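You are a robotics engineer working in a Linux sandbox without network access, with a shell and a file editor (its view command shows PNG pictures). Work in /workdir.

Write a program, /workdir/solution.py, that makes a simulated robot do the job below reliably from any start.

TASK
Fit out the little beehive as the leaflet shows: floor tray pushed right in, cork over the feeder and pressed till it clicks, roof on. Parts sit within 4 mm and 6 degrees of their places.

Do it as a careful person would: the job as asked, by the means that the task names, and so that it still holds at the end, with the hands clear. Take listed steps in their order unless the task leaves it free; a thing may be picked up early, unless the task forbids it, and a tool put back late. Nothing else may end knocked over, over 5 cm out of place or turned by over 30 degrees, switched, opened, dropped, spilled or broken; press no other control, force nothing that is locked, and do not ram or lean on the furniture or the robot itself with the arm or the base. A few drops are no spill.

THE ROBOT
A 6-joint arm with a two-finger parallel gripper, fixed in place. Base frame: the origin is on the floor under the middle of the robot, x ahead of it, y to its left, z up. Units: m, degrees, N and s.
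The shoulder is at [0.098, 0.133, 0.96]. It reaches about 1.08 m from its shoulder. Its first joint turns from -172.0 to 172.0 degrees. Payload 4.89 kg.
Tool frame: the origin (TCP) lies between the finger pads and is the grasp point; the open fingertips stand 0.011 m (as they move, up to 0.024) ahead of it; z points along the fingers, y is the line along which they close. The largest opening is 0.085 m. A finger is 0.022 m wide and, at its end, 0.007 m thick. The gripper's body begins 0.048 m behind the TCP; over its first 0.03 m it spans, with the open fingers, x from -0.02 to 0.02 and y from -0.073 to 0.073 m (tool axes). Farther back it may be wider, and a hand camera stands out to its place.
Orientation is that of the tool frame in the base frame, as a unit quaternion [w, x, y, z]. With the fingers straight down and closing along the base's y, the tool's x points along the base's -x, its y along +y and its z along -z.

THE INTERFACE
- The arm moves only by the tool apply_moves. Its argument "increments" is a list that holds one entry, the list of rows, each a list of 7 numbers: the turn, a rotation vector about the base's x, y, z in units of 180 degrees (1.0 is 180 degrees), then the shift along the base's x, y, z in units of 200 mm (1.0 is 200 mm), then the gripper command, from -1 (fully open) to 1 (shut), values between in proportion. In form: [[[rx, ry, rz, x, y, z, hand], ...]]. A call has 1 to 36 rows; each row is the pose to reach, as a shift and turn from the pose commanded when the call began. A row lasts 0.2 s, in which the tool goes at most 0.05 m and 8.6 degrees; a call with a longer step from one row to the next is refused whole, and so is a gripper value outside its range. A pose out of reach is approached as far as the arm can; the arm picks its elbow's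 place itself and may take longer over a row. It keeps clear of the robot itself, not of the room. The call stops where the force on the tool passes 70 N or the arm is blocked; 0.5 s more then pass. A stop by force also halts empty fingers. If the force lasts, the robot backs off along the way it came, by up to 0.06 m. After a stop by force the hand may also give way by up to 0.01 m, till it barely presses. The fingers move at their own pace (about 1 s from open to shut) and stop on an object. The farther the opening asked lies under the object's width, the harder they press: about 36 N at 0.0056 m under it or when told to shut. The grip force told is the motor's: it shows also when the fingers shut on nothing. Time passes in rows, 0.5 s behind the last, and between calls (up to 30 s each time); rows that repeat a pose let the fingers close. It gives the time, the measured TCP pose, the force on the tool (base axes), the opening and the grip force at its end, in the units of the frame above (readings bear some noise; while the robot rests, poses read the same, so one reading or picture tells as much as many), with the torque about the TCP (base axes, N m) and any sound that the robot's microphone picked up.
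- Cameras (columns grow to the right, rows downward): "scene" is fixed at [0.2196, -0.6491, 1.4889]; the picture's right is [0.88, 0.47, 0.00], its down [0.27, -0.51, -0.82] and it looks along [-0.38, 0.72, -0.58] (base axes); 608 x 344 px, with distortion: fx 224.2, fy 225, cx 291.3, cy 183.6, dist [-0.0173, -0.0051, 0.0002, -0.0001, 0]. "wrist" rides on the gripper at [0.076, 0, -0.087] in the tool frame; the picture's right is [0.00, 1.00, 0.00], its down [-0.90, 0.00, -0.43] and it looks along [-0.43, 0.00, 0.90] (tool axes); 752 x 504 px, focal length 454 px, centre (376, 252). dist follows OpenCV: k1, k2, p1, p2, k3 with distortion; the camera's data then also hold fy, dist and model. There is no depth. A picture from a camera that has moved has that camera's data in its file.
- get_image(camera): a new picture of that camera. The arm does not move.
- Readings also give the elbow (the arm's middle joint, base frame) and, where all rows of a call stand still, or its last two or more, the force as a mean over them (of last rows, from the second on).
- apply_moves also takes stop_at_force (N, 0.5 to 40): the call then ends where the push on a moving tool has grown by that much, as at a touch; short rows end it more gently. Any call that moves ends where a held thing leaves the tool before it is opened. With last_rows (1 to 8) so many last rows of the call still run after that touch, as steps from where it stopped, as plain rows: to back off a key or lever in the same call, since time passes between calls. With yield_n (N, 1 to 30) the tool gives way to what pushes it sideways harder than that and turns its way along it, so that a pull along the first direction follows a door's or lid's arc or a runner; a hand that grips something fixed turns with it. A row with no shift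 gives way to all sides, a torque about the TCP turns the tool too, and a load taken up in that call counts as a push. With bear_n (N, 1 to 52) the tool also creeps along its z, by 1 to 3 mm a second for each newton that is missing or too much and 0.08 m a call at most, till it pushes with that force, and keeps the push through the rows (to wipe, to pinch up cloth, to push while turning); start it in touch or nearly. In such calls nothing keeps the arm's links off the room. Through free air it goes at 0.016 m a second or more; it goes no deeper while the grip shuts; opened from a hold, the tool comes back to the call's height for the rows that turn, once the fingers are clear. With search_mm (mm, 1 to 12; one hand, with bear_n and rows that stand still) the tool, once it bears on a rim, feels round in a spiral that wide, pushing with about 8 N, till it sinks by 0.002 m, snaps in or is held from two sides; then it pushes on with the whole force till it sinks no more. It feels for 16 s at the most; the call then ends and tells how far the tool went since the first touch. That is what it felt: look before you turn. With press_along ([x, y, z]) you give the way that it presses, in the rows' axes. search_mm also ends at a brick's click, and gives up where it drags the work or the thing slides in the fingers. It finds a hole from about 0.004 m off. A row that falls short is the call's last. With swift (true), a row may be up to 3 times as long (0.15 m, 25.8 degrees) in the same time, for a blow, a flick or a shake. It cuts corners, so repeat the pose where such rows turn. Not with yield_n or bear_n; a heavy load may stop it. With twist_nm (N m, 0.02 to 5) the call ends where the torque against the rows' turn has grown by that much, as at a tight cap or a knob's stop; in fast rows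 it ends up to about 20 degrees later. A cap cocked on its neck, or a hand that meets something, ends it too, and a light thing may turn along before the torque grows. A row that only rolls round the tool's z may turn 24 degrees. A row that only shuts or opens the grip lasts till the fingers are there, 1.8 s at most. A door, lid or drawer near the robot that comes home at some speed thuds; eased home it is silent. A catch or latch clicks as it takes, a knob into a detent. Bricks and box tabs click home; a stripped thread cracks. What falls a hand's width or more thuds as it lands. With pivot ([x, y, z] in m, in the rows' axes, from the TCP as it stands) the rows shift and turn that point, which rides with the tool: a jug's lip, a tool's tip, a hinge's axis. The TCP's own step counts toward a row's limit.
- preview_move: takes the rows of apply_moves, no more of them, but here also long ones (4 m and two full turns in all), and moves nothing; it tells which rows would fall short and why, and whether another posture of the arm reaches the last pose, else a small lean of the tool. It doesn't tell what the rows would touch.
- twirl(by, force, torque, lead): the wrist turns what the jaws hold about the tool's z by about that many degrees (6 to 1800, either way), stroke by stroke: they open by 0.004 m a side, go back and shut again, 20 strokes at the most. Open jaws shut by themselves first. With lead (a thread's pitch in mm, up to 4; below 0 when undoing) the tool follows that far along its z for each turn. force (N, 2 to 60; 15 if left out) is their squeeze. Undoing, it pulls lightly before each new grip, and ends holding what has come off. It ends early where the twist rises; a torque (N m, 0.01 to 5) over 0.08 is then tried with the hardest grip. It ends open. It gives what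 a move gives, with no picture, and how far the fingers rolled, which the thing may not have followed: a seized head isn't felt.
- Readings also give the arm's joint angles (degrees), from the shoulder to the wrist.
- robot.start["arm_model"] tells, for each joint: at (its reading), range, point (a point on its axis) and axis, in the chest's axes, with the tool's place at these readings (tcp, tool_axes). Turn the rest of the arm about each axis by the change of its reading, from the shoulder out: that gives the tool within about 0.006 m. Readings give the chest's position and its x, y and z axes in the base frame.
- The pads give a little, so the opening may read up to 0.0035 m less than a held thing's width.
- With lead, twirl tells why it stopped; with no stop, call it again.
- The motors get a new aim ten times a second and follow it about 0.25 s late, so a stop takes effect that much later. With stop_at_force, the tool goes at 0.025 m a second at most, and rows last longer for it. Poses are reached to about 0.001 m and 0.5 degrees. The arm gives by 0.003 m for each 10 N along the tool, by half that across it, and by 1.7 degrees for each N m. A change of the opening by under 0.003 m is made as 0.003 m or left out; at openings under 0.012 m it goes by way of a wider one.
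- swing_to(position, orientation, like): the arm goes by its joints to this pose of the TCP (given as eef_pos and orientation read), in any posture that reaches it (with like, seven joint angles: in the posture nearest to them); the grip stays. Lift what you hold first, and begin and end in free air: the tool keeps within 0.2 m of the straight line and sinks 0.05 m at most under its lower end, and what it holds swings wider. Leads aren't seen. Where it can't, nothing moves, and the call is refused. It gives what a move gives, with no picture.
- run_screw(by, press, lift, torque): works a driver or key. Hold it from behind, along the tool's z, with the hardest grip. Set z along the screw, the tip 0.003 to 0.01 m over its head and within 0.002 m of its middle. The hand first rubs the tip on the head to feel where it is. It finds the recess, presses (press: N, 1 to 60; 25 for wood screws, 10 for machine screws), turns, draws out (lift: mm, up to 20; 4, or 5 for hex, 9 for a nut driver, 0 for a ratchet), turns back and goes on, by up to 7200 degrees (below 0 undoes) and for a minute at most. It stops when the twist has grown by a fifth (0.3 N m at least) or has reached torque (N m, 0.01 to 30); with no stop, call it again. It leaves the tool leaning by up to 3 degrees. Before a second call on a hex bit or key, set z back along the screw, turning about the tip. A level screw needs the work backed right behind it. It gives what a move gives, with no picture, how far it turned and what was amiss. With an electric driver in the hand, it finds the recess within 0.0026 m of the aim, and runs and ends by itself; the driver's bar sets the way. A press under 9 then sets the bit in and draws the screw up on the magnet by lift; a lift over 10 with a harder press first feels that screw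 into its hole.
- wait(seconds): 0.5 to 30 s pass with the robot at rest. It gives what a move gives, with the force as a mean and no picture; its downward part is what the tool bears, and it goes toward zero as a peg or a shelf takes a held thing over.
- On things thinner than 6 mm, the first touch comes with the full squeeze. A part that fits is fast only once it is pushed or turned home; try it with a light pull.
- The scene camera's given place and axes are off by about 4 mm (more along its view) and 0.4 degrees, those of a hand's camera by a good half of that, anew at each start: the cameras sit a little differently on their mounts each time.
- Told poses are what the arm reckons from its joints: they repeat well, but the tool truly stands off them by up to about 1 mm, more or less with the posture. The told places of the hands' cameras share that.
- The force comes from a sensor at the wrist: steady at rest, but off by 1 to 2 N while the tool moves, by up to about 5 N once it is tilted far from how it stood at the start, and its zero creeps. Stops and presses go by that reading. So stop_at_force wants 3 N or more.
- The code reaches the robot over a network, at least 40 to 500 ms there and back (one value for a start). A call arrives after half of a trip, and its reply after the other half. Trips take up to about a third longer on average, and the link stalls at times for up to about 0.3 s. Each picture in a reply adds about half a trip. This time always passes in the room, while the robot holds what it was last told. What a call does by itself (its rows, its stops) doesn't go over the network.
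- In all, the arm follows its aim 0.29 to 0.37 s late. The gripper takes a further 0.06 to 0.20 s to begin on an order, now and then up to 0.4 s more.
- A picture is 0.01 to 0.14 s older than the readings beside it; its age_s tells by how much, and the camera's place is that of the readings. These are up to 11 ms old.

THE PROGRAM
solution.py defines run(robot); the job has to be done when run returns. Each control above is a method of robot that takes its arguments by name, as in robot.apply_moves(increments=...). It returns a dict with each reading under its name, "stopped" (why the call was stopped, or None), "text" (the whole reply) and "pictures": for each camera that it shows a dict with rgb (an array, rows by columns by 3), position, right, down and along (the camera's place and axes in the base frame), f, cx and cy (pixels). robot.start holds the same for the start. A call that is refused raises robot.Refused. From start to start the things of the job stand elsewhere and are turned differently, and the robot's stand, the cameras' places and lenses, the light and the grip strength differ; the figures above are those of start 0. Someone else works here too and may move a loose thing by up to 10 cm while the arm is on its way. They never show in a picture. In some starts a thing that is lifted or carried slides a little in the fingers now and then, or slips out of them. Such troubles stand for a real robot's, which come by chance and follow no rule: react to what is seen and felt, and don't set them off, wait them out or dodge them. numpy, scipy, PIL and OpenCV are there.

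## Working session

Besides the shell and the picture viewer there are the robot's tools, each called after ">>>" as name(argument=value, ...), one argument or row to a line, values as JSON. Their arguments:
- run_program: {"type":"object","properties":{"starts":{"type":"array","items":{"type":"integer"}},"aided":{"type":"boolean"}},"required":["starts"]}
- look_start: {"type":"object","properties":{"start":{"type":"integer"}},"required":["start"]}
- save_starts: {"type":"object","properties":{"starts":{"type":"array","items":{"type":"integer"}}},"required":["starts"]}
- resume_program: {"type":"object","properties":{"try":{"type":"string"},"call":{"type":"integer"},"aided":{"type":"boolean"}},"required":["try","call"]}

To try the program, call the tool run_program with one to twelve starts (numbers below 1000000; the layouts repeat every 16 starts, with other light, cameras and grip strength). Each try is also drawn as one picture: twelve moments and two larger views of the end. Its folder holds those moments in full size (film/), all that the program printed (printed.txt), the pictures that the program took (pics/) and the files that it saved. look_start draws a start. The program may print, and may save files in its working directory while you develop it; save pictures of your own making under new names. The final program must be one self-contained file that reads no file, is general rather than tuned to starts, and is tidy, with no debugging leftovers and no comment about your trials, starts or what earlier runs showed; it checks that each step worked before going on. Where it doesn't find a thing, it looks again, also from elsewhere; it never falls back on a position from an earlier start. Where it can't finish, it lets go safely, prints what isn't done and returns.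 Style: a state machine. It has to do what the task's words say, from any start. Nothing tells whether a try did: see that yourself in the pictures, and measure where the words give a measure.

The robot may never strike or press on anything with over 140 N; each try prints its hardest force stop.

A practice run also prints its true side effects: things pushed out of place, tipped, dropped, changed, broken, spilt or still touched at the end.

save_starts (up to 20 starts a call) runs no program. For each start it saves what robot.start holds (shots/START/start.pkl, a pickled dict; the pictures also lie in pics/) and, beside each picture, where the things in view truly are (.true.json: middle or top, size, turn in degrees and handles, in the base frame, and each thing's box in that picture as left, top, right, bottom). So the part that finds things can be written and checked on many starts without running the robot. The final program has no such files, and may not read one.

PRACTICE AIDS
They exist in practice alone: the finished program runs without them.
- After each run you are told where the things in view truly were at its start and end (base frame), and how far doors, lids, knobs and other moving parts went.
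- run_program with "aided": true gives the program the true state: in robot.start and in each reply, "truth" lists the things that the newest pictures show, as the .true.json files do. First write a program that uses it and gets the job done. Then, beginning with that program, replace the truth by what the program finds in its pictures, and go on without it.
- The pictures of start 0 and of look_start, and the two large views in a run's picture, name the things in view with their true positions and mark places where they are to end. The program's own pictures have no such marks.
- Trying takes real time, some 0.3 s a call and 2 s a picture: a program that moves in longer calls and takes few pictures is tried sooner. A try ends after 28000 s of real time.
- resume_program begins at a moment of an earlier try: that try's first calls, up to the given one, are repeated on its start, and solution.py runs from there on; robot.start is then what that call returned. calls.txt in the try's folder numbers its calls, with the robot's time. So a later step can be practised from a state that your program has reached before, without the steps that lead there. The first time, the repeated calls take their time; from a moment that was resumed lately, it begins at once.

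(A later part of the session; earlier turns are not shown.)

```bash
cd /workdir; cat dev/p4_arm.py dev/p5_find.py
```

```text
# ---------------------------------------------------------------- the arm

class Kinematics:
    """The arm's joints for tool poses and back, in the elbow-up posture. Angles are in degrees."""

    UPPER, FORE, SIDE, WRIST, HAND = 0.425, 0.392, 0.134, 0.1, 0.242
    BULK = np.array([(0, 0, -125, 45), (82, 0, -100, 14), (0, -45, -55, 42), (0, 45, -55, 42), (0, 0, 5, 50)]) * MM

    def __init__(self, start):
        model = start["arm_model"]
        self.shoulder = np.array(start["chest position"]) + model["point"][0]
        limits = np.delete(np.array(model["range"], float), 2, axis=0)
        self.low = np.maximum(limits[:, 0], [-124, -64, 2, -64, 14, -180])
        self.high = np.minimum(limits[:, 1], [124, 112, 156, 219, 166, 180])
        self.spare = np.array([4, 4, 11, 4, 4, 4])

    def joints(self, poses, at_ease=False):
        """Joint angles for a stack of poses; NaN where one is out of reach or, if asked, close to being so."""
        poses = np.asarray(poses).reshape(-1, 4, 4)
        ahead, across = poses[:, :3, 2], poses[:, :3, 0]
        w = poses[:, :3, 3] - self.HAND * ahead - self.shoulder
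        with np.errstate(invalid="ignore"):
            base = np.arctan2(w[:, 1], w[:, 0]) - np.arcsin(self.SIDE / np.hypot(w[:, 0], w[:, 1]))
            out = np.stack([np.cos(base), np.sin(base), 0 * base], 1)
            swing = np.arccos(np.clip(np.sum(ahead * np.cross(Z, out), 1), -1, 1))
            pitch = np.pi / 2 - np.arctan2(np.sum(ahead * out, 1), -ahead[:, 2])
            offset = out * np.sin(pitch)[:, None] + Z * np.cos(pitch)[:, None]
            r, h = np.sum(w * out, 1) - self.WRIST * np.sin(pitch), w[:, 2] - self.WRIST * np.cos(pitch)
            elbow = np.arccos((r * r + h * h - self.UPPER ** 2 - self.FORE ** 2) / (2 * self.UPPER * self.FORE))
            lift = np.arctan2(r, h) - np.arctan2(self.FORE * np.sin(elbow), self.UPPER + self.FORE * np.cos(elbow))
            roll = np.arctan2(np.sum(np.cross(-offset, across) * ahead, 1), np.sum(-offset * across, 1))
            q = np.degrees(np.stack([base, lift, elbow, lift + elbow + np.pi / 2 - pitch, swing, roll], 1))
            q[~(np.minimum(q - self.low, self.high - q) >= self.spare * at_ease).all(1)] = np.nan
            q[self.own_gap(q) < 0.012 + 0.01 * at_ease] = np.nan
        return q

    def own_gap(self, q):
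        """How far the hand is from the forearm, the upper arm and the robot's column."""
        knee, fore, first, _, poses = self.links(q)
        centres = self.BULK[:, :3] @ poses[:, :3, :3].transpose(0, 2, 1) + poses[:, None, :3, 3]
        side, shoulder, gaps = first - fore, np.broadcast_to(self.shoulder, knee.shape), []
        for a, b, radius in ((knee, fore, 0.06), (shoulder + side, knee + side, 0.08), (shoulder - Z, shoulder, 0.13)):
            along, offsets = (b - a)[:, None], centres - a[:, None]
            t = np.clip(np.sum(offsets * along, 2) / np.sum(along * along, 2), 0, 1)
            gaps.append(np.linalg.norm(offsets - t[..., None] * along, axis=2) - self.BULK[:, 3] - radius)
        return np.min(gaps, (0, 2))

    def reaches(self, poses, at_ease=True):
        """Whether the arm can pass through these poses one after the other."""
        q = self.joints(poses, at_ease)
        return not np.isnan(q).any() and (len(q) < 2 or np.abs(np.diff(q, axis=0)).max() < 40)

    def links(self, q):
        """Elbow, end of the forearm, the two wrist points and the tool's poses for a stack of joint angles."""
        base, lift, elbow, bend, swing, roll = np.radians(np.atleast_2d(q)).T
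        out = np.stack([np.cos(base), np.sin(base), 0 * base], 1)
        side = np.cross(Z, out)

        def leaning(angle):
            return out * np.sin(angle)[:, None] + Z * np.cos(angle)[:, None]

        pitch = lift + elbow + np.pi / 2 - bend
        knee = self.shoulder + self.UPPER * leaning(lift)
        fore = knee + self.FORE * leaning(lift + elbow)
        first = fore + self.SIDE * side
        second = first + self.WRIST * leaning(pitch)
        ahead = leaning(pitch + np.pi / 2) * np.sin(swing)[:, None] + side * np.cos(swing)[:, None]
        across = -leaning(pitch) * np.cos(roll)[:, None] - np.cross(ahead, leaning(pitch)) * np.sin(roll)[:, None]
        poses = np.tile(np.eye(4), (len(base), 1, 1))
        poses[:, :3] = np.stack([across, np.cross(ahead, across), ahead, second + self.HAND * ahead], 2)
        return knee, fore, first, second, poses

    def spheres(self, q):
        """Spheres (x, y, z, radius) along the forearm and the wrist, for a stack of joint angles."""
        knee, fore, first, second, _ = self.links(q)
        runs = ((knee, fore, (0.3, 0.45, 0.6, 0.72, 0.84, 0.94)), (fore, first, (-0.1, 0.25, 0.6, 0.95)),
                (first, second, (0.3, 0.65, 1.05)))
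        centres = np.stack([a + (b - a) * t for a, b, ts in runs for t in ts], 1)
        return np.concatenate([centres, np.full(centres.shape[:2] + (1,), 0.046)], 2)


def straight(A, B, step=0.012, degrees=5.0):
    """Poses along the straight way from A to B, both included."""
    distance, angle = apart(A, B)
    return [blend(A, B, t) for t in np.linspace(0, 1, 2 + int(max(distance / step, angle / degrees)))]


def pointing(heading, lean=0.0, roll=0.0):
    """A tool pose that points down, leaning toward the heading; without roll, the camera stands behind it."""
    return turn(Z, heading) @ turn(Y, 180 - lean) @ turn(Z, roll)


def viewing(target, distance, heading, pitch):
    """The tool pose from which the camera sees the target along this heading and pitch."""
    camera = shift(*target) @ turn(Z, heading) @ turn(Y, 90 + pitch) @ turn(Z, 90) @ shift(z=-distance)
    u, _, vt = np.linalg.svd(CAMERA[:3, :3])
    return camera @ inv(pose(CAMERA[:3, 3], u @ vt))


class Arm:
    """Moves the robot. It keeps the latest readings, and the pose last commanded as its aim."""

    def __init__(self, robot):
        self.robot, self.mount = robot, Mount()
        self.kinematics = Kinematics(robot.start)
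        self.grip, self.clicked, self.random = -1.0, False, np.random.default_rng(0)
        self.read(robot.start)
        self.aim = self.tool

    def read(self, reply):
        self.reply = reply
        w, *xyz = reply["orientation"]
        self.tool = pose(reply["eef_pos"], Rotation.from_quat([*xyz, w]).as_matrix())
        self.opening = float(np.clip(reply["opening"], 0, WIDEST + MM))
        self.clicked |= any(sound in str(reply.get("heard")) for sound in ("snap", "click"))
        self.force = np.array(reply.get("mean force", reply["force"]), float)
        return reply

    def run(self, poses, **options):
        """Goes through the poses, one a row; tells why it was stopped, or None."""
        for first in range(0, len(poses), 36):
            part = poses[first:first + 36]
            rows = [[*(rotvec(T[:3, :3] @ self.aim[:3, :3].T) / np.pi), *((T[:3, 3] - self.aim[:3, 3]) / 0.2), self.grip]
                    for T in part]
            stopped = self.read(self.robot.apply_moves(increments=[np.array(rows, float).tolist()], **options))["stopped"]
            if stopped:
                passed = [T for a, b in zip([self.aim] + part, part) for T in straight(a, b, 0.2 * MM, 1)]
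                nearest = min(passed, key=lambda T: np.dot(apart(T, self.tool), (1, MM)))
                self.aim = nearest if "row's line" in stopped else self.tool
                return stopped
            if "out of reach" in self.reply["text"]:
                self.aim = self.tool
                return "out of reach"
            self.aim = part[-1]
        return None

    def follow(self, way, speed=0.2, spin=38.0, **options):
        """Goes along a way of poses at about this speed (m/s and degrees/s), easing in and out if it is fast."""
        way, fast = [self.aim] + list(way), speed > 0.05
        costs = [max(d / speed, a / spin) + 1e-9 for d, a in map(apart, way, way[1:])]
        times = np.r_[0, np.cumsum(costs)]
        pace = np.ones(int(np.ceil(times[-1] / 0.2)) + fast)
        pace[[0, -1]] = 0.5 if fast else 1
        poses = []
        for t in np.cumsum(pace) / pace.sum() * times[-1]:
            i = min(np.searchsorted(times, t, "right") - 1, len(costs) - 1)
            poses.append(blend(way[i], way[i + 1], (t - times[i]) / costs[i]))
        stopped = self.run(poses + poses[-1:] * fast, **options)
        if fast and not stopped:
            self.aim = blend(self.aim, self.tool, 0.4)
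        return stopped

    def settle(self, target, points, tolerance, weights=(1, 1, 0.3)):
        """Comes to a pose in free air anew until these points of the tool frame stand within the tolerance.

        The arm leaves out small corrections, but each fresh approach ends a little differently.
        """
        for tries in range(12):
            error = move(self.tool, points) - move(target, points)
            if np.linalg.norm(error * weights, axis=1).max() < tolerance * (1 + 0.07 * tries):
                break
            self.aim = blend(self.aim, self.tool, 1 / (tries + 2))
            signs = self.random.choice((-1, 1), 5)
            aside = pose(target[:3, 3] + np.r_[signs[:2], 1] * 1.3 * MM, (turn(signs[2:], 0.9) @ target)[:3, :3])
            self.run([aside, target, target])
        note("settle", tries, np.abs(error).max(0) * 1000)
        self.aim = target

    def open_to(self, opening):
        grip, self.grip = self.grip, float(np.clip(1 - 2 * opening / WIDEST, -1, 1))
        if grip != self.grip:
            self.run([self.aim])

    def picture(self):
        return View(self.robot.get_image(camera="wrist")["pictures"]["wrist"], self.tool, self.opening, self.mount)


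# ---------------------------------------------------------------- finding things by their colours

# Logarithms of red to green, of green to blue and of the brightness, less the table's: middle and spread.
COLOURS = {"table": ((0, 0, -0.15), (0.045, 0.05, 0.45)), "wood": ((0.22, 0.01, 0.4), (0.07, 0.055, 0.22)),
           "cork": ((0.34, 0.16, -0.05), (0.06, 0.07, 0.3)), "white": ((0.11, -0.17, 0.55), (0.06, 0.06, 0.25)),
           "blue": ((-0.2, -0.65, -0.25), (0.16, 0.19, 0.5)), "green": ((-0.55, 0.2, -0.8), (0.17, 0.14, 0.7)),
           "yellow": ((0.4, 1.0, -0.35), (0.12, 0.3, 0.55)), "red": ((0.92, -0.02, -0.25), (0.16, 0.1, 0.4)),
           "mesh": ((0.2, -0.1, -0.4), (0.05, 0.05, 0.25))}


def hues(rgb):
    level = np.log(cv2.blur(rgb, (3, 3)).astype(np.float32) + 6)
    return np.stack([level[..., 0] - level[..., 1], level[..., 1] - level[..., 2], level.mean(-1)], -1)


def table_hue(views):
    """The colour of the table top, the commonest pale green in the pictures."""
    h = np.vstack([hues(v.rgb)[::4, ::4].reshape(-1, 3) for v in views])
    hue = np.median(h[(np.abs(h[:, 1] - h[:, 0] - 0.39) < 0.21) & (np.abs(h[:, 0] + h[:, 1] - 0.15) < 0.4)], 0)
    return np.median(h[np.linalg.norm(h[:, :2] - hue[:2], axis=1) < 0.08], 0)


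def likeness(view, colour, table):
    """How much each pixel looks like this colour, from 0 to 1."""
    if colour not in view.shades:
        h = hues(view.rgb) - np.float32(table)
        bare = np.hypot(h[..., 0], h[..., 1]) < 0.06
        h[..., 2] -= np.clip(np.median(h[bare, 2]), -0.3, 0.3) if bare.mean() > 0.05 else 0
        middle, width = np.float32(COLOURS[colour])
        view.shades[colour] = 1 / (1 + (np.sum(((h - middle) / width) ** 2, -1) / 5) ** 3)
    return view.shades[colour]


def covered(view, things):
    """The pixels that the hand or these things cover."""
    mask = view.hand.astype(np.uint8)
    for shape, T in things:
        for solid in shape.solids:
            corners = move(T, solid.corners)
            if move(inv(view.camera), corners)[:, 2].min() > 0.02:
                cv2.fillConvexPoly(mask, cv2.convexHull(view.project(corners)[0].astype(np.int32)), 1)
    return mask > 0


class Blot:
    """A thing's look from afar: solids of one colour, known by the contrast across their outlines."""

    def __init__(self, colour, solids, blur):
        self.colour, self.blur = colour, blur * MM
        rows = np.vstack([s.edge_points(2.2 * blur) for s in solids])
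        self.points, _, self.left, self.right = np.split(rows[:, :12], 4, axis=1)
        self.outward = (self.left + self.right) / np.linalg.norm(self.left + self.right, axis=1, keepdims=True)
        self.middle = self.points.mean(0)
        self.radius = np.linalg.norm(self.points - self.middle, axis=1).max()

    def contrast(self, shades, poses, blur):
        """For a stack of poses, how well the outline parts this colour from others in the (view, shade) pairs."""
        total, count = np.zeros(len(poses)), np.zeros(len(poses))
        for view, shade in shades:
            near = np.flatnonzero(view.project(poses[:, :3] @ np.r_[self.middle, 1], -250)[1])
            eyes = np.einsum("nji,nj->ni", poses[near, :3, :3], view.camera[:3, 3] - poses[near, :3, 3])
            a, b = (eyes @ n.T - np.sum(self.points * n, 1) for n in (self.left, self.right))
            i, k = np.nonzero(a * b < 0)
            T = poses[near[i]]
            at = np.einsum("nij,nj->ni", T[:, :3, :3], self.points[k]) + T[:, :3, 3]
            out = np.einsum("nij,nj->ni", T[:, :3, :3], self.outward[k]) * blur
            sides = [np.where(seen, shade[row, col], np.nan) for row, col, seen in map(view.pixels, (at - out, at + out))]
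            known = ~np.isnan(sides[0] - sides[1])
            total += np.bincount(near[i[known]], (sides[0] - sides[1])[known], len(poses))
            count += np.bincount(near[i[known]], minlength=len(poses))
        return total / (count + 0.12 * len(self.points))

    def guesses(self, shades, rest, cells, keep=6):
        """The likeliest poses over the table's cells, for the thing lying as the pose rest tells."""
        middle = move(rest, self.middle)
        rest = shift(-middle[0], -middle[1]) @ rest
        present = np.zeros(len(cells), bool)
        for view, shade in shades:
            size = int(view.f[0] * self.radius / max(view.camera[2, 3] - TABLE - middle[2], 0.1)) | 1
            row, col, seen = view.pixels(np.c_[cells, np.full(len(cells), TABLE + middle[2])])
            present |= seen & (cv2.blur(np.nan_to_num(shade), (size, size))[row, col] > 0.08)
        spin = min(np.degrees(1.3 * self.blur / self.radius), 20)
        places = np.array([(x, y, a) for x, y in cells[present] for a in np.arange(0, 360, spin)]).reshape(-1, 3)

        def score(batch, blur):
            return np.concatenate([self.contrast(shades, planars(batch[i:i + 4000]) @ rest, blur)
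                                   for i in range(0, len(batch), 4000)])

        found, scores = [], score(places, self.blur) if len(places) else np.zeros(1)
        steps = np.array(list(itertools.product((0, -1, 1), repeat=3))) * (self.blur, self.blur, spin)
        while len(found) < keep and scores.max() > 0.12:
            place = places[scores.argmax()]
            scores[(np.hypot(*(places[:, :2] - place[:2]).T) < self.radius / 2) & (np.abs(wrap(places[:, 2] - place[2])) < 50)] = 0
            for share in (0.7, 0.5, 0.35, 0.25, 0.15, 0.1):
                near = score(place + share * steps, max(min(1.5 * share, 1) * self.blur, 3 * MM))
                place = place + share * steps[near.argmax()]
            found.append((near.max(), planar(*place) @ rest))
        return found


class Clues:
    """What a picture shows beyond the known things: for each colour of a sought shape, where it is and shouldn't be."""

    STEP = 2

    def __init__(self, view, shape, bodies, table, hue):
        self.view, self.names = view, sorted({s.colour for s in shape.solids})
        rays, eye = view.rays(self.STEP), view.camera[:3, 3]
        self.depth = (TABLE - eye[2]) / np.minimum(rays[..., 2], -1e-3)
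        expected = np.where(table.margin(eye + rays * self.depth[..., None]) > 0, "table", "floor").astype("U8")
        for other, T in bodies:
            for solid in other.solids:
                self.draw(solid, T, rays, expected)

        def small(image):
            return cv2.resize(np.float32(image), self.depth.shape[::-1], interpolation=cv2.INTER_AREA)

        explained = np.max([small(likeness(view, c, hue)) * cv2.dilate(np.float32(expected == c), np.ones((4, 4))) for c in COLOURS], 0)
        own = [small(likeness(view, c, hue)) * np.where(expected == "floor", 0.4, 1) for c in self.names]
        if shape is EXCLUDER:
            own = [cv2.morphologyEx(own[0], cv2.MORPH_CLOSE, np.ones((5, 5)))]
            explained *= 1 - own[0] * (expected != "white")
        self.maps = np.array([((shade + np.max(own, 0)) / 2 - explained - 0.1) * (1 - small(view.hand)) for shade in own])

    def draw(self, solid, T, rays, expected):
        """Enters a solid into the maps of depth and of expected colour."""
        uv = self.view.project(move(T, solid.corners))[0] / self.STEP
        low, high = (np.clip(end, 0, self.depth.shape[::-1]).astype(int) for end in (uv.min(0), uv.max(0) + 2))
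        patch = np.s_[low[1]:high[1], low[0]:high[0]]
        rate = rays[patch] @ (T[:3, :3] @ solid.planes[:, :3].T) + 1e-12
        t = -(solid.planes @ inv(T) @ self.view.camera[:, 3]) / rate
        enter, leave = np.where(rate < 0, t, 0).max(-1), np.where(rate > 0, t, 9).min(-1)
        nearest = enter < np.minimum(leave, self.depth[patch])
        self.depth[patch][nearest], expected[patch][nearest] = enter[nearest], solid.colour

    def blurred(self, blur):
        """The maps, blurred by a length at the depth of the picture's middle."""
        pixels = blur * self.view.f[0] / self.STEP / np.median(self.depth)
        return np.array([cv2.GaussianBlur(np.float32(m), (0, 0), pixels) for m in self.maps])

    def read(self, maps, points, layers):
        """The maps' values at these points; zero where they are hidden."""
        uv, inside = self.view.project(points)
        col, row = (np.clip(uv[..., i] / self.STEP, 0, self.depth.shape[1 - i] - 1).astype(int) for i in (0, 1))
        depth = (points - self.view.camera[:3, 3]) @ self.view.camera[:3, 2]
        return maps[layers, row, col] * (inside & (depth < self.depth[row, col] + 6 * MM))

    def support(self, maps, shape, poses, count):
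        """How well the picture bears out each of the poses, from -1 to about 1."""
        points, normals, colours = (a[:count] for a in shape.skin)
        eyes = np.einsum("nji,nj->ni", poses[:, :3, :3], self.view.camera[:3, 3] - poses[:, :3, 3])
        facing = np.maximum(eyes @ normals.T - np.sum(points * normals, 1), 0) / np.linalg.norm(eyes - shape.middle, axis=1)[:, None]
        at = points @ poses[:, :3, :3].transpose(0, 2, 1) + poses[:, None, :3, 3]
        return 4 * np.mean(facing * self.read(maps, at, np.searchsorted(self.names, colours)), 1)
```

```bash
cd /workdir; cat dev/p6_things.py dev/p7_scene.py; cat dev/show.py dev/state.py dev/lg.sh dev/ed.py
```

```text
# ---------------------------------------------------------------- the things and the ways to hold them

UPRIGHT = np.eye(4)
FACE_DOWN, ON_BACK = resting(GATE, turn(X, 68)), resting(GATE, turn(X, -90))


class Grasp:
    """A way to hold a thing: where the closed fingertips stand (mm), the line of closing, and where the hand is."""

    def __init__(self, tip, closing, body, width, opening, cost=0.0):
        self.width, self.opening, self.cost = width * MM, opening * MM, cost
        self.loosened = min(max(width + 5.5, 15), opening) * MM
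        z, y = -unit(body), unit(closing)
        self.pose = self.entry = pose(np.array(tip) * MM - z * tip_ahead(self.width), np.array([np.cross(y, z), y, z]).T)

    def askew(self, axis, degrees):
        """The same grasp, come to at an angle about this axis: the closing fingers turn the thing into line."""
        grasp, tip = copy.copy(self), shift(*move(self.pose, (0, 0, tip_ahead(self.width) - 8 * MM)))
        grasp.entry, grasp.cost = tip @ turn(axis, degrees) @ inv(tip) @ self.pose, self.cost + abs(degrees) / 12
        return grasp

    def held_at(self, T):
        """The like grasp with the hand at the pose T of the thing's frame."""
        grasp = copy.copy(self)
        grasp.pose = grasp.entry = T
        return grasp

    def moved(self, T, cost=0.0):
        """The like grasp at another place of the thing."""
        grasp = copy.copy(self)
        grasp.pose, grasp.entry, grasp.cost = T @ self.pose, T @ self.entry, self.cost + cost
        return grasp

    def clears_table(self, T):
        """Whether the open hand is clear of the table when the thing has the pose T over it."""
        spheres = hand_spheres(self.opening)
        return (move(T @ self.pose, spheres[:, :3])[:, 2] > spheres[:, 3]).all()


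class Lay:
    """A way to lay a thing on the table.

    How it comes to rest, the grasps to use, the poses in which it may be let go, and the lay to follow, if any.
    """

    def __init__(self, shape, rest, grasps, releases=None, then=None):
        centring = shift(*-move(rest, shape.middle)[:2])
        self.rest, self.grasps, self.then = centring @ resting(shape, rest), grasps, then
        self.releases = [centring @ resting(shape, T) for T in releases or [rest]]


def propped(shape, rest, angles):
    """Poses on one edge, from which the shape falls into the pose rest."""
    corners = move(rest, shape.corners)
    edges = [(shift(*(out * (corners @ out).max())), np.cross(Z, out)) for out in (X, -X, Y, -Y)]
    return [edge @ turn(axis, angle) @ inv(edge) @ resting(shape, rest) for angle in angles for edge, axis in edges]


def from_above(x, y, z, closing, width, opening, leans=(0, 15, 30, 42, 52), cost=0.0, inset=0.0):
    """Grasps down to the height z, upright or leaning, with the camera on either side.

    Leaning fingers are set farther in by the inset, to keep their lower corners over the place.
    """
    side = np.cross(closing, Z)
    return [Grasp((x, y, z + 11 * np.sin(abs(a))) - side * inset * np.sin(a), s * np.array(closing),
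                  Z * np.cos(a) + side * np.sin(a), width, opening, cost + abs(a))
            for a in np.radians(sorted({*leans, *(-a for a in leans)})) for s in (1, -1)]


def all_round(z, width, opening, step, leans):
    return [g for a in np.radians(np.arange(0, 180, step))
            for g in from_above(0, 0, z, (np.cos(a), np.sin(a), 0), width, opening, leans, inset=9)]


def edge_grasps(ys, zs, width, opening, depth=14):
    """Grasps across x on the four edges of a slab that spans these ys and zs (mm)."""
    grasps, halves = [], np.array([ys[1] - ys[0], zs[1] - zs[0]]) / 2
    for quarter in range(4):
        along, out = np.roll(halves, quarter)
        T = at_mm(0, np.mean(ys), np.mean(zs)) @ turn(X, 90 * quarter)
        grasps += [g.moved(T) for y in np.array((-1, -0.5, 0, 0.5, 1)) * (along - 12)
                   for g in from_above(0, y, out - depth, X, width, opening, (0, 22, 45, 62), 0.5 + abs(y) / 80, 9)]
    return grasps


def frame_lug_grasps():
    """Grasps on the ends of a frame's top bar, from one of its faces."""
    grasps = [Grasp((11 * np.sin(abs(a)) - 7, 48.5 + 11 * np.cos(a) - 20 * min(np.sin(a), 0), 96), s * Z,
                    X * np.cos(a) + Y * np.sin(a), 8, 21, 1 + abs(a)) for a in np.radians((0, 20, 35, 50, -12)) for s in (1, -1)]
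    grasps += [g.askew(Y, a) for g in grasps for a in (-20, 20)]
    upturned = shift(z=0.096) @ turn(X, 180) @ shift(z=-0.096)
    return [g.moved(A @ B) for g in grasps for A in (UPRIGHT, turn(Z, 180)) for B in (UPRIGHT, upturned)]


def lug_grasps():
    """Grasps on the gate's lug, with the hand leaning from the gate's top toward its front."""
    return [Grasp((0, -16 + 2.5 * np.sin(a), 59), s * X, Z * np.cos(a) - Y * np.sin(a), 10, 30, abs(a - 0.7))
            for a in np.radians((22, 30, 36, 42, 48, 55)) for s in (1, -1)]


def with_skews(grasps, angles):
    """These grasps, and the same come to with the hand tipped toward one finger; a thick bar stays askew in them."""
    skews = [g.askew(g.pose[:3, 0], s * a) for a in angles for s in (1, -1) for g in grasps if g.cost < 1.4]
    return grasps + [g.held_at(g.entry) if g.width > 9 * MM else g for g in skews]


def side_grasps():
    """Grasps on the gate's two sides, from its back."""
    bodies = [Y * np.cos(a) + Z * np.sin(a) for a in np.radians(np.r_[-36:12:4, 12:81:8])]
    return [Grasp((0, -1.5, z) - 9 * body, s * X, body, 60, opening, 0.02 * abs(58 - z) + (80 - opening) / 20)
            for body in bodies for s in (1, -1) for z in (58, 46, 66) for opening in (80, 70)]


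def end_grasps():
    """Grasps on the gate's two ends: square to its plate, or level when it lies face down."""
    bodies = [Y * np.cos(a) + X * np.sin(a) for a in np.radians(np.arange(-70, 71, 10))]
    square = [Grasp((x, -1.5, 36) - 8 * body, s * Z, body, 72, 85, 1 + abs(x) / 40)
              for body in bodies for s in (1, -1) for x in (-16, -8, 0, 8, 16)]
    middle = move(FACE_DOWN, GATE.corners)[:, 1].min() / MM + 38
    level = [g for x in (0, -6, 6) for g in from_above(x, middle, 1.3, Y, 76, 85, (0, 15, 22, 28, 32, 36, 42), 1.5 + abs(x) / 30)]
    return square + [g.moved(inv(FACE_DOWN)) for g in level]


def skewed_grasps():
    """Grasps on the gate's sides, for when it lies face down and the hand can't come square to it."""
    return [g.askew(FACE_DOWN[2, :3], a) for g in side_grasps() if g.opening > 0.075 for a in (-24, -16, -8, 8, 16, 24)]


@functools.cache
def lays_of(shape):
    """The ways to lay a thing anew when it lies so that none of its grasps can be had, the most direct first."""
    if shape is GATE:
        plate = [g.moved(at_mm(0, -1.5, 0) @ turn(Z, 90)) for g in edge_grasps(both(30), (0, 72), 3, 18)]
        lug = [g.moved(at_mm(0, 0, 63) @ turn(X, 90)) for g in from_above(0, 0, 6, X, 10, 26, inset=9)]
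        anyhow = with_skews(lug + plate, (20,)) + side_grasps() + end_grasps()
        back = Lay(GATE, ON_BACK, side_grasps(), [shift(y=-6 * MM) @ turn(X, -a) for a in (32, 24, 17)])
        return [back, Lay(GATE, FACE_DOWN, side_grasps() + skewed_grasps() + end_grasps(), [turn(X, a) for a in (69, 77, 85)], back),
                Lay(GATE, ON_BACK, anyhow, propped(GATE, ON_BACK, (15, 35, 55))),
                Lay(GATE, FACE_DOWN, anyhow, propped(GATE, turn(X, 90), (35, 55)), back)]
    if shape is FRAME:
        anyhow = with_skews(edge_grasps(both(47), (0, 100), 17, 33), (14, 28)) + frame_lug_grasps()
        standing = Lay(FRAME, UPRIGHT, anyhow)
        return [standing, Lay(FRAME, turn(Y, 90), anyhow, [turn(Y, 90)] + propped(FRAME, turn(Y, 90), (35, 55)), standing)]
    if shape is FEEDER:
        across = edge_grasps(both(54.5), (0, 104), 55, 76, 24) + from_above(0, 0, 84, Y, 8, 32, inset=13)
        standing = Lay(FEEDER, UPRIGHT, across)
        return [standing, Lay(FEEDER, turn(X, 90), across, then=standing)]
    if shape is CORK:
        rim = [g.moved(shift(z=0.013) @ turn(g.pose[:3, 1], 90) @ shift(z=-0.013)) for g in all_round(5, 40, 62, 15, (0, 20))]
        across = all_round(3, 40, 62, 15, (0, 20, 35, 48)) + rim + [g.moved(shift(z=0.019) @ turn(X, 180)) for g in all_round(1.5, 40, 62, 15, (0, 20, 35, 44))]
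        standing = Lay(CORK, UPRIGHT, across, [turn(X, a) for a in (0, 20, 40, 55)])
        return [standing, Lay(CORK, turn(X, 90), across, then=standing)]
    if shape is BOARD:
        return [Lay(BOARD, UPRIGHT, all_round(7.5, 22, 44, 22.5, (0, 15, 30, 45)))]
    if shape is TRAY:
        return [Lay(TRAY, UPRIGHT, [g for y in (0, -25, 25) for g in from_above(-101.5, y, 5.5, X, 7, 26, cost=abs(y) / 30)])]
    if shape is ROOF:
        return [Lay(ROOF, UPRIGHT, [g for x in (0, -30, 30) for g in from_above(x, 0, 61, Y, 20, 42, cost=abs(x) / 20)])]
    return []


class Thing:
    """A thing of the job: what it looks like, how it may lie and be held, and where it is."""

    def __init__(self, name, shape, blot, grasps=(), rests=(UPRIGHT,), alike=1, play=(1, 6, 1)):
        self.name, self.shape, self.blot, self.grasps, self.rests = name, shape, blot, grasps, rests
        self.play = np.array([5, 0.6, 5, *play])
        self.turns = [turn(Z, 360 * i / alike) for i in range(alike)]
        self.centre = blot.middle if shape in (GATE, CORK, BOARD) else shape.middle
        self.pose = self.holder = self.seat = None
        self.lost, self.haunts, self.lays = False, [], lays_of(shape)

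    @property
    def body(self):
        return self.shape, self.pose

    @property
    def middle(self):
        return move(self.pose, self.shape.middle)

    def flips(self):
        """Quarter and half turns after which the thing takes up much the same room."""
        size = self.shape.high - self.shape.low
        turns = [R for R in Rotation.create_group("O").as_matrix() if np.allclose(np.abs(R @ size), size, rtol=0.25)]
        return self.distinct(shift(*self.centre) @ pose(R=R) @ shift(*-self.centre) for R in turns)

    def distinct(self, poses):
        """The poses, without those in which the thing would look the same as in an earlier one."""
        kept, marks = [], np.c_[self.centre + 0.035 * np.eye(3), np.ones(3)].T
        for T in poses:
            if not kept or np.abs((np.array(kept)[:, None] - T @ np.array(self.turns)) @ marks).max((2, 3)).min() > 0.012:
                kept.append(T)
        return kept


def outline_of(*solids):
    return [Solid(np.vstack([s.corners for s in solids]) / MM)]


def kit():
    """The things of the job, in the order in which they are easiest to find."""
    gate_rests = [FACE_DOWN, ON_BACK, resting(GATE, turn(X, 90)), shift(z=6 * MM)]
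    gate_rests += [resting(GATE, turn(X, 84) @ turn(Z, a)) for a in (-50, -28, 28, 50)]
    things = [
        Thing("hive", HIVE, Blot("yellow", [box(both(122), both(68), (FLOOR, RIM))], 18),
              [g for y in both(62) for g in from_above(0, y, 110, Y, 12, 40, (0, 15))]),
        Thing("roof", ROOF, Blot("red", outline_of(*ROOF.solids[:2]), 20),
              [g for x in (0, -20, 20) for g in from_above(x, 0, 61, Y, 20, 42, cost=abs(x) / 20)], alike=2),
        Thing("crown board", BOARD, Blot("wood", BOARD.solids[:1], 18),
              [g for closing, cost in ((X, 0), (Y, 0.6)) for g in from_above(0, 0, 7.5, closing, 22, 44, (0, 15, 30), cost)], play=(1, 6, 6)),
        Thing("floor tray", TRAY, Blot("white", outline_of(*TRAY.solids), 18),
              from_above(-101.5, 0, 5.5, X, 7, 26, (0, 15, 30)), play=(0.1, 6, 0.3)),
        Thing("feeder", FEEDER, Blot("green", outline_of(*FEEDER.solids), 14),
              from_above(0, 0, 82, Y, 8, 32, (0, 15)), alike=2),
        Thing("rack", RACK, None),
        Thing("gate", GATE, Blot("blue", [box(both(30), (-3, 0), (0, 72))], 10), lug_grasps(), gate_rests),
        Thing("gate holder", STAND, Blot("cork", outline_of(*STAND.solids), 10), alike=2),
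        Thing("cork", CORK, Blot("cork", [prism(circle(0, 0, 20, 12), 2, (7, 19))], 8),
              all_round(8.5, 40, 62, 15, (0, 15, 25, 32, 40)), alike=12),
        Thing("excluder", EXCLUDER, None,
              with_skews([g for y in (0, -20, 20, -36, 36) for g in from_above(0, y, 95, X, 4, 20, cost=abs(y) / 30)], (14, 28)), alike=2)]
    bar_grasps = [g for z in (87, 90.5, 94) for y in (0, -24, 24)
                  for g in from_above(0, y, z, X, 18, 29, (0, 15, 30, 42), (z - 87) / 40 + abs(y) / 30)]
    things += [Thing(f"frame {i + 1}", FRAME, None, with_skews(bar_grasps, (14, 28)), alike=2) for i in range(4)]
    return {thing.name: thing for thing in things}


# ---------------------------------------------------------------- the table and what stands on it

class TableMap:
    """The table's outline and the heights of whatever stands on it besides the things of the job."""

    CELL, CORNER, SIZE = 0.01, np.array([-0.3, -0.8]), (180, 220)
    LEVELS = (0.03, 0.06, 0.1, 0.16, 0.3)

    def __init__(self, views, hue, bodies):
        cells = np.stack(np.meshgrid(*map(np.arange, self.SIZE), indexing="ij"), -1) * self.CELL + self.CORNER
        clear = np.zeros((1 + len(self.LEVELS), *self.SIZE), bool)
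        other, shown = np.zeros((2, *self.SIZE), bool)
        for view in views:
            green = cv2.medianBlur(np.uint8(likeness(view, "table", hue) > 0.4), 5) > 0
            hidden = covered(view, bodies)
            for i, level in enumerate((0,) + self.LEVELS):
                row, col, seen = view.pixels(np.insert(cells, 2, TABLE + level, axis=2))
                clear[i] |= seen & green[row, col]
                if i == 0:
                    other |= seen & ~hidden[row, col]
                    shown |= seen
        bare = cv2.morphologyEx(np.uint8(clear[0]), cv2.MORPH_OPEN, np.ones((5, 5), np.uint8))
        top, taken = np.zeros((2, *self.SIZE), np.uint8)
        cv2.fillConvexPoly(top, cv2.convexHull(cv2.findNonZero(bare)), 1)
        for shape, T in bodies:
            cv2.fillConvexPoly(taken, cv2.convexHull(np.int32(self.cell(move(T, shape.corners)))[::-1].T.copy()), 1)
        self.inside = cv2.distanceTransform(top, cv2.DIST_L2, 5) * self.CELL
        strange = (self.inside > 0.025) & ~clear[0] & (other | ~shown) & ~cv2.dilate(taken, np.ones((3, 3), np.uint8)).astype(bool)
        strange = cv2.morphologyEx(np.uint8(strange), cv2.MORPH_OPEN, np.ones((3, 3), np.uint8)) > 0
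        self.away = [cv2.distanceTransform(np.uint8(~strange | c), cv2.DIST_L2, 5) * self.CELL - self.CELL
                     for c in np.logical_or.accumulate(clear[:-1])]

    def cell(self, points):
        index = np.clip(np.round((points[..., :2] - self.CORNER) / self.CELL), 0, np.array(self.SIZE) - 1).astype(int)
        return index[..., 0], index[..., 1]

    def depth(self, points):
        """How far the points are from the unknown things."""
        at = self.cell(points)
        return np.min([np.maximum(away[at], points[..., 2] - TABLE - level) for away, level in zip(self.away, self.LEVELS)], 0)

    def margin(self, points):
        """How far the points lie within the table's edge."""
< truncated lines 274-307 >
... blot by which a thing is known; the rack is known by what stands in it."""
        if thing.name != "rack":
            return thing.shape, thing.blot
        parts = [[Solid(move(t.seat, s.corners) / MM, s.drawn) for s in t.shape.solids] for t in self.contents(thing)]
        bars = [solids[0] for t, solids in zip(self.contents(thing), parts) if t.shape is FRAME]
        return Shape("wood", sum(parts, RACK.solids), 7), Blot("wood", bars or outline_of(*RACK.solids), 10)

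    def seek(self, thing, views, near=None, within=0.2):
        """The thing's pose as these pictures show it, or None."""
        (shape, blot), others = self.looks(thing), self.bodies(thing, *self.contents(thing))
        screens = [(s, at) for s, at in others if s.radius > 0.06]
        shades = [(v, np.where(covered(v, screens), np.nan, likeness(v, blot.colour, self.hue))) for v in views]
        cells = self.cells(1.2 * blot.blur, near, within)
        guesses = [g for rest in thing.rests for g in blot.guesses(shades, rest, cells)]
        guesses = sorted(guesses, key=lambda g: -g[0])[:12]
        sigmas = (30, 30, 30, 15, 15, 15) if len(thing.rests) > 1 else (50, 50, 1, 0.5, 0.5, 30)
        best, found = 1.0, None
        for contrast, T in guesses:
            if contrast > 0.55 * guesses[0][0]:
                T = fit(views, shape, T, sigmas, others, (8, 6, 4, 3, 3, 2, 2, 1.5))
                merit = 1.5 * edge_match(views, shape, T, others)[0] + blot.contrast(shades, T[None], 4 * MM)[0]
                if merit > best and not any(s.depth(move(inv(at) @ T, shape.middle[None]))[0] < 0 for s, at in others):
                    best, found = merit, T
        return found

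    def seek_anyhow(self, thing, views, near, guesses):
        """The thing's pose as these pictures show it, however it lies and on whatever; or None."""
        shape, others, random = thing.shape, self.bodies(thing, *self.contents(thing)), np.random.default_rng(len(views))
        clues, size = [Clues(v, shape, others, self.table, self.hue) for v in views], shape.radius
        skin, centre = shape.skin[0], shift(*thing.centre)

        def worth(poses, maps, count):
            gaps = self.gaps(skin[:count // 5] @ poses[:, :3, :3].transpose(0, 2, 1) + poses[:, None, :3, 3], others, strange=False)
            support = sum(c.support(m, shape, poses, count) for c, m in zip(clues, maps)) / min(len(views), 4)
            return support - 2 * np.clip(-gaps / 0.01 - 0.3, 0, 1).mean(1) - np.clip(gaps.min(1) / 0.2 - 0.05, 0, 1)

        def fitted(T, keep):
            T = fit(views, shape, T, (6, 6, 6, 8, 8, 8), others, (10, 8, 6, 4, 3, 3, 2, 2, 1.5), centre)
            T, match, count = search(views, shape, T, (3, 3, 3, 3, 3, 3), others, centre, keep)
            afloat = self.gaps(move(T, np.vstack([skin, shape.points])), others, strange=False).min()
            return match * count / (count + 40) + worth(T[None], maps, 800)[0] / 2 - np.clip(afloat / 0.03 - 0.08, 0, 0.2), T, match, count, afloat

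        cells = self.cells(size / 4, near, 0.25)
        cells = cells[self.table.margin(cells) > 0]
        spots = np.vstack([np.insert(cells, 2, TABLE + h, axis=1) for h in np.arange(0.01, 0.26, size / 4)])
        votes = sum(np.sqrt(np.maximum(c.read(c.blurred(size / 4).max(0)[None] + 0.2, spots, 0), 0)) for c in clues)
        starts, maps = [], [c.blurred(size / 10) for c in clues]
        for _ in range(8):
            spot = spots[votes.argmax()]
            votes[np.linalg.norm(spots - spot, axis=1) < 0.7 * size] = 0
            poses = shift(*spot) @ jitters(random, 2500, size / 3, None) @ inv(centre)
            starts += list(poses[np.argsort(-worth(poses, maps, 100))[:10]])
        poses = np.array(starts)
        for keep, scale in zip(np.geomspace(80, 12, 14), np.geomspace(0.3, 0.025, 14)):
            tries = poses[:, None] @ centre @ jitters(random, 60, size * scale / 2, scale) @ inv(centre)
            maps = [c.blurred(size * scale / 3) for c in clues]
            scores = worth(tries.reshape(-1, 4, 4), maps, 250).reshape(len(poses), -1)
            poses = np.array(thing.distinct(tries[np.arange(len(poses)), scores.argmax(1)][np.argsort(-scores.max(1))])[:int(keep)])
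        found = sorted((fitted(T, 0) for T in (*poses, *guesses) if T is not None), key=lambda f: -f[0])
        found += [fitted(T, 4) for T in thing.distinct(f[1] @ flip for f in found[:2] for flip in thing.flips)]
        found.sort(key=lambda f: -f[0])
        note("anyhow", thing, *found[0])
        return found[0][1] if found[0][0] > 0.5 else None

    def gaps(self, points, bodies, table=True, radii=0.0, strange=True):
        """How far the points, or spheres round them, are from these bodies, the unknown things and the table."""
        flat, radii = points.reshape(-1, 3), np.broadcast_to(radii, points.shape[:-1]).ravel()
        gap = np.minimum(flat[:, 2] - TABLE + (not table), self.table.depth(flat) if strange else 1.0)
        for shape, T in bodies:
            near = np.flatnonzero(np.sum((flat - move(T, shape.middle)) ** 2, 1) < (shape.radius + np.minimum(gap, 0.2)) ** 2)
            local = move(inv(T), flat[near])
            depth = np.maximum(shape.low - local, local - shape.high).max(1)
            close = np.flatnonzero(depth < np.minimum(gap[near], radii[near] + 0.03))
            for part in np.array_split(close, 1 + len(close) // 3000):
                depth[part] = shape.depth(local[part])
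            gap[near] = np.minimum(gap[near], depth)
        return (gap - radii).reshape(points.shape[:-1])

    def fallen(self, thing, T):
        """Where a thing comes to stand if it sinks straight down from the pose T."""
        falls = np.arange(0, 0.5, 0.004)
        gaps = self.gaps(move(T, thing.shape.cage) - falls[:, None, None] * Z, self.bodies(thing)).min(1)
        return shift(z=-falls[np.argmax(gaps < 0.001)]) @ T

    def free_cells(self, step, bodies, radius):
        """Points of the table within easy reach that have so much room round them, and their room."""
        cells = self.cells(step, self.kinematics.shoulder, 0.85)
        points = np.c_[cells, np.full(len(cells), TABLE + 0.003)]
        room = np.minimum(self.gaps(points, bodies, table=False), self.table.margin(points) - 0.02)
        return points[room > radius], room[room > radius]

    def is_free(self, shape, T, bodies):
        """Whether a thing at T would stand well on the table and clear of these bodies."""
        foot = move(T, shape.cage) * (1, 1, 0) + (0, 0, TABLE + 0.003)
        return self.table.margin(foot).min() > 0.03 and self.gaps(np.vstack([foot, foot + 0.03 * Z]), bodies, table=False).min() > 0.015

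    def clearances(self, poses, opening, bodies, load=None):
        """For each tool pose, the room of the fingers, the rest of the arm, and a load (points in the tool frame)."""
        hand, arm = hand_spheres(opening), self.kinematics.spheres(np.nan_to_num(self.kinematics.joints(poses)))
        carried = np.zeros((0, 3)) if load is None else load
        points = np.vstack([hand[:, :3], carried]) @ poses[:, :3, :3].transpose(0, 2, 1) + poses[:, None, :3, 3]
        radii = np.r_[arm[0, :, 3], hand[:, 3], np.zeros(len(carried))]
        gap = self.gaps(np.concatenate([arm[..., :3], points], 1), bodies, radii=radii)
        parts = np.split(gap, np.cumsum([arm.shape[1], FINGER_SPHERES, len(hand) - FINGER_SPHERES]), axis=1)
        links, fingers, palm, rest = (part.min(1, initial=1.0) for part in parts)
        return np.stack([fingers, np.minimum(palm, links), rest], 1)

    def room(self, poses, opening, bodies, load=None):
        """The least of these clearances along a way; below zero if the arm can't follow it at ease."""
        poses = np.asarray(poses).reshape(-1, 4, 4)
        return self.clearances(poses, opening, bodies, load).min(0) if self.kinematics.reaches(poses) else np.full(3, -1.0)

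    def drawn_in(self, poses, at_ease):
        """The poses, each drawn toward the robot as far as it takes to be within reach; as they are if that doesn't help."""
        drawn, out = np.array(poses), np.arange(len(poses))
        inward = (self.kinematics.shoulder - drawn[:, :3, 3]) * (1, 1, 0)
        inward /= np.linalg.norm(inward, axis=1, keepdims=True)
        for _ in range(30):
            out = out[np.isnan(self.kinematics.joints(drawn[out], at_ease)[:, 0])]
            drawn[out, :3, 3] += 0.01 * inward[out]
        drawn[out] = np.array(poses)[out]
        return drawn

    def raised(self, T, level):
        """The pose raised to a level, as straight as the arm's reach allows."""
        return self.drawn_in(self.drawn_in([shift(z=max(level - T[2, 3], 0)) @ T], True), False)[0]

    def tracks(self, start, end, count):
        """Ways from start to end, without regard to their height: the arm's own arc, and ones that bend away from it."""
        ends, random = self.kinematics.joints([start, end]), np.random.default_rng(0)
        s = np.linspace(0, 1, 10 + int(max(np.abs(ends[1] - ends[0]) * (0.5, 0.45, 0.3, 0.2, 0.2, 0.12))))[:, None]
        even, tracks = ends[0] + s * (ends[1] - ends[0]), []
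        for wide in np.linspace(0, 0.25, count):
            early = random.uniform(0, 0.6) * (wide > 0)
            turning = ends[0] + np.clip((s - early) / (0.4 if wide else 1), 0, 1) * (ends[1] - ends[0])
            track = self.kinematics.links(np.c_[even[:, 0], turning[:, 1:]])[-1]
            track[:, :3, 3] = self.kinematics.links(even)[-1][:, :3, 3]
            track[:, :2, 3] += 3 * s * (1 - s) * np.c_[1 - s, s] @ random.normal(size=(2, 2)) * wide
            tracks.append(track)
        return np.array(tracks)

    def route(self, start, end, opening, bodies, load, margin, count):
        """A way of tool poses that keeps a margin from all things, or None; a load stays low and over the table."""
        if np.isnan(self.kinematics.joints([start, end])).any():
            return None
        ends = np.array([start, end])
        there = np.minimum(self.clearances(ends, opening, bodies, load), margin) - MM

        def free(poses, share):
            away = np.linalg.norm((poses[:, None] - ends)[..., :3, :] * (0.05, 0.05, 0.05, 1), axis=(2, 3))
            wanted = np.minimum((there + 0.3 * share * away[..., None]).min(1), share * margin)
            return (self.clearances(poses, opening, bodies, load) >= wanted).all(1)

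        tracks = self.tracks(start, end, count)
        run = np.cumsum(np.linalg.norm(np.diff(tracks, axis=1, prepend=tracks[:, :1])[..., :2, :] * (0.05, 0.05, 0.05, 1), axis=(2, 3)), 1)
        poses = tracks.reshape(-1, 4, 4)
        poses[:, 2, 3] = min(ends[:, 2, 3])
        blocked = np.flatnonzero(~free(poses, 1))
        poses[blocked, 2, 3] += 0.32
        for step in (0.16, 0.08, 0.04, 0.02, 0.01)[:5 * bool(len(blocked))]:
            poses[blocked, 2, 3] -= step * free(shift(z=-step) @ poses[blocked], 1)
        needed = np.c_[np.full(count, start[2, 3]), tracks[..., 2, 3], np.full(count, end[2, 3])]
        needed[:, 1:-1] = np.max([needed[:, 1:-1], np.c_[needed[:, 1], needed[:, 1:-2]], np.c_[needed[:, 2:-1], needed[:, -2]]], 0)
        spans = np.abs(run[..., None] - np.pad(run, ((0, 0), (1, 1)), "edge")[:, None])
        tracks[..., 2, 3] = (needed[:, None] - (0.3 if load is None else 2.5) * spans).max(2)
        tracks = self.drawn_in(tracks.reshape(-1, 4, 4), False).reshape(tracks.shape)
        ways = np.concatenate([np.tile(start, (count, 1, 1, 1)), tracks, np.tile(end, (count, 1, 1, 1))], 1)
        steps = np.linalg.norm(np.diff(ways, axis=1)[..., :3, :] * (0.07, 0.07, 0.07, 1), axis=(2, 3))
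        for way in ways[np.argsort(np.sum(steps * (0.5 + self.hazard(ways[:, 1:], load)), 1))]:
            if self.kinematics.reaches(way, at_ease=False):
                way = np.array([T for a, b in zip(way, way[1:]) for T in straight(a, b)[1:]])
                if self.kinematics.reaches(way, at_ease=False) and free(way, 0.5).all():
                    return way
        return None

    def hazard(self, poses, load):
        """How bad it would be to lose the load at these tool poses: the worse, the higher and the nearer to the table's edge."""
        if load is None:
            return 0.0
        height = np.maximum((poses[..., 2, :3] @ load.T).min(-1) + poses[..., 2, 3] - TABLE, 0)
        margin = self.table.margin((poses @ np.r_[load.mean(0), 1])[..., :3])
        return height / 0.1 + 6 * np.exp(-margin / (0.02 + 0.4 * height))
# show.py RUN n n n ... : program's pictures with the believed poses drawn in
exec(open('/workdir/dev/ld.py').read())
def load(run,n):
    d=ld(f'/workdir/runs/{run}/v_{n:03d}.pkl'); m=Mount(); m.error=d['mount']
    v=View(d['pic'],pose(d['p'],d['R']),d['opening'],m); v.d=d; v.truth=d['truth']; v.n=n; return v
KIT=kit()
def believed(v,st=None):
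    st=st or v.d['state']; out={n:(KIT[n].shape,T) for n,T in st['poses'].items() if T is not None and n in KIT}
    if st['held']: out[st['held']]=(KIT[st['held']].shape,v.tool@st['hold'])
    return out
if __name__=='__main__':
    run=sys.argv[1]; ims=[]; plain='-p' in sys.argv; ns=[int(a) for a in sys.argv[2:] if a!='-p']
    for n in ns:
        v=load(run,n); B=list(believed(v).values())
        im=v.rgb.copy() if plain else draw(v,B,1,others=B); cv2.putText(im,str(n),(5,22),0,0.8,(255,255,255),2); ims.append(im)
    g=grid(ims,2 if len(ims) in(2,4) else min(3,len(ims)))
    if g.shape[1]>1510: g=cv2.resize(g,None,fx=1510/g.shape[1],fy=1510/g.shape[1],interpolation=cv2.INTER_AREA)
    sv(g)
# restore(run,n): a Job with the believed state at picture n of a run (offline)
exec(open('/workdir/dev/show.py').read().split("if __name__")[0])
import time
NS=lambda r:10 if int(r[:3])>21 else 8
def note(*a): pass
class FakeRobot:
    start=ld('/workdir/shots/0/start.pkl')
def restore(r,n):
    J=Job(FakeRobot()); V=oldviews(r,J.arm.mount,range(NS(r))); J.sweep=lambda s:V if s is SURVEY else []; J.view=V[-1]
    v=load(r,n); J.arm.mount.error=v.mount.error; v.mount=J.arm.mount
    st0=load(r,NS(r)).d['state']; J.scene.hue=table_hue(V)
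    for k,T in st0['poses'].items(): J.things[k].pose=T
    J.scene.table=TableMap(V,J.scene.hue,J.scene.bodies())
    st=v.d['state']
    for k,T in st['poses'].items(): J.things[k].pose=T
    J.held=J.things[st['held']] if st['held'] else None; J.hold=st['hold']; J.arm.aim=J.arm.tool=v.tool; J.arm.opening=v.opening; J.view=v
    return J
#!/bin/bash
# lg.sh RUNPATTERN FROM [TO] : log excerpt
for R in /workdir/runs/$1*; do echo "== $(basename $R)"; sed -n "/${2:-STATE}/,${3:+/$3/}${3:+p}$([ -z "$3" ] && echo '$p')" $R/log.txt | grep -v "settle\|refit hive\|near 0.[5-9]\|grasp " | cut -c1-150; done
def sub(f,a,b):
    f='/workdir/dev/'+f; s=open(f).read(); assert a in s,(f,a); assert s.count(a)==1,(f,a,s.count(a)); open(f,'w').write(s.replace(a,b))
def between(f,a,b,new):
    f='/workdir/dev/'+f; s=open(f).read(); i=s.index(a); j=s.index(b,i) if b else len(s); open(f,'w').write(s[:i]+new+s[j:])
```

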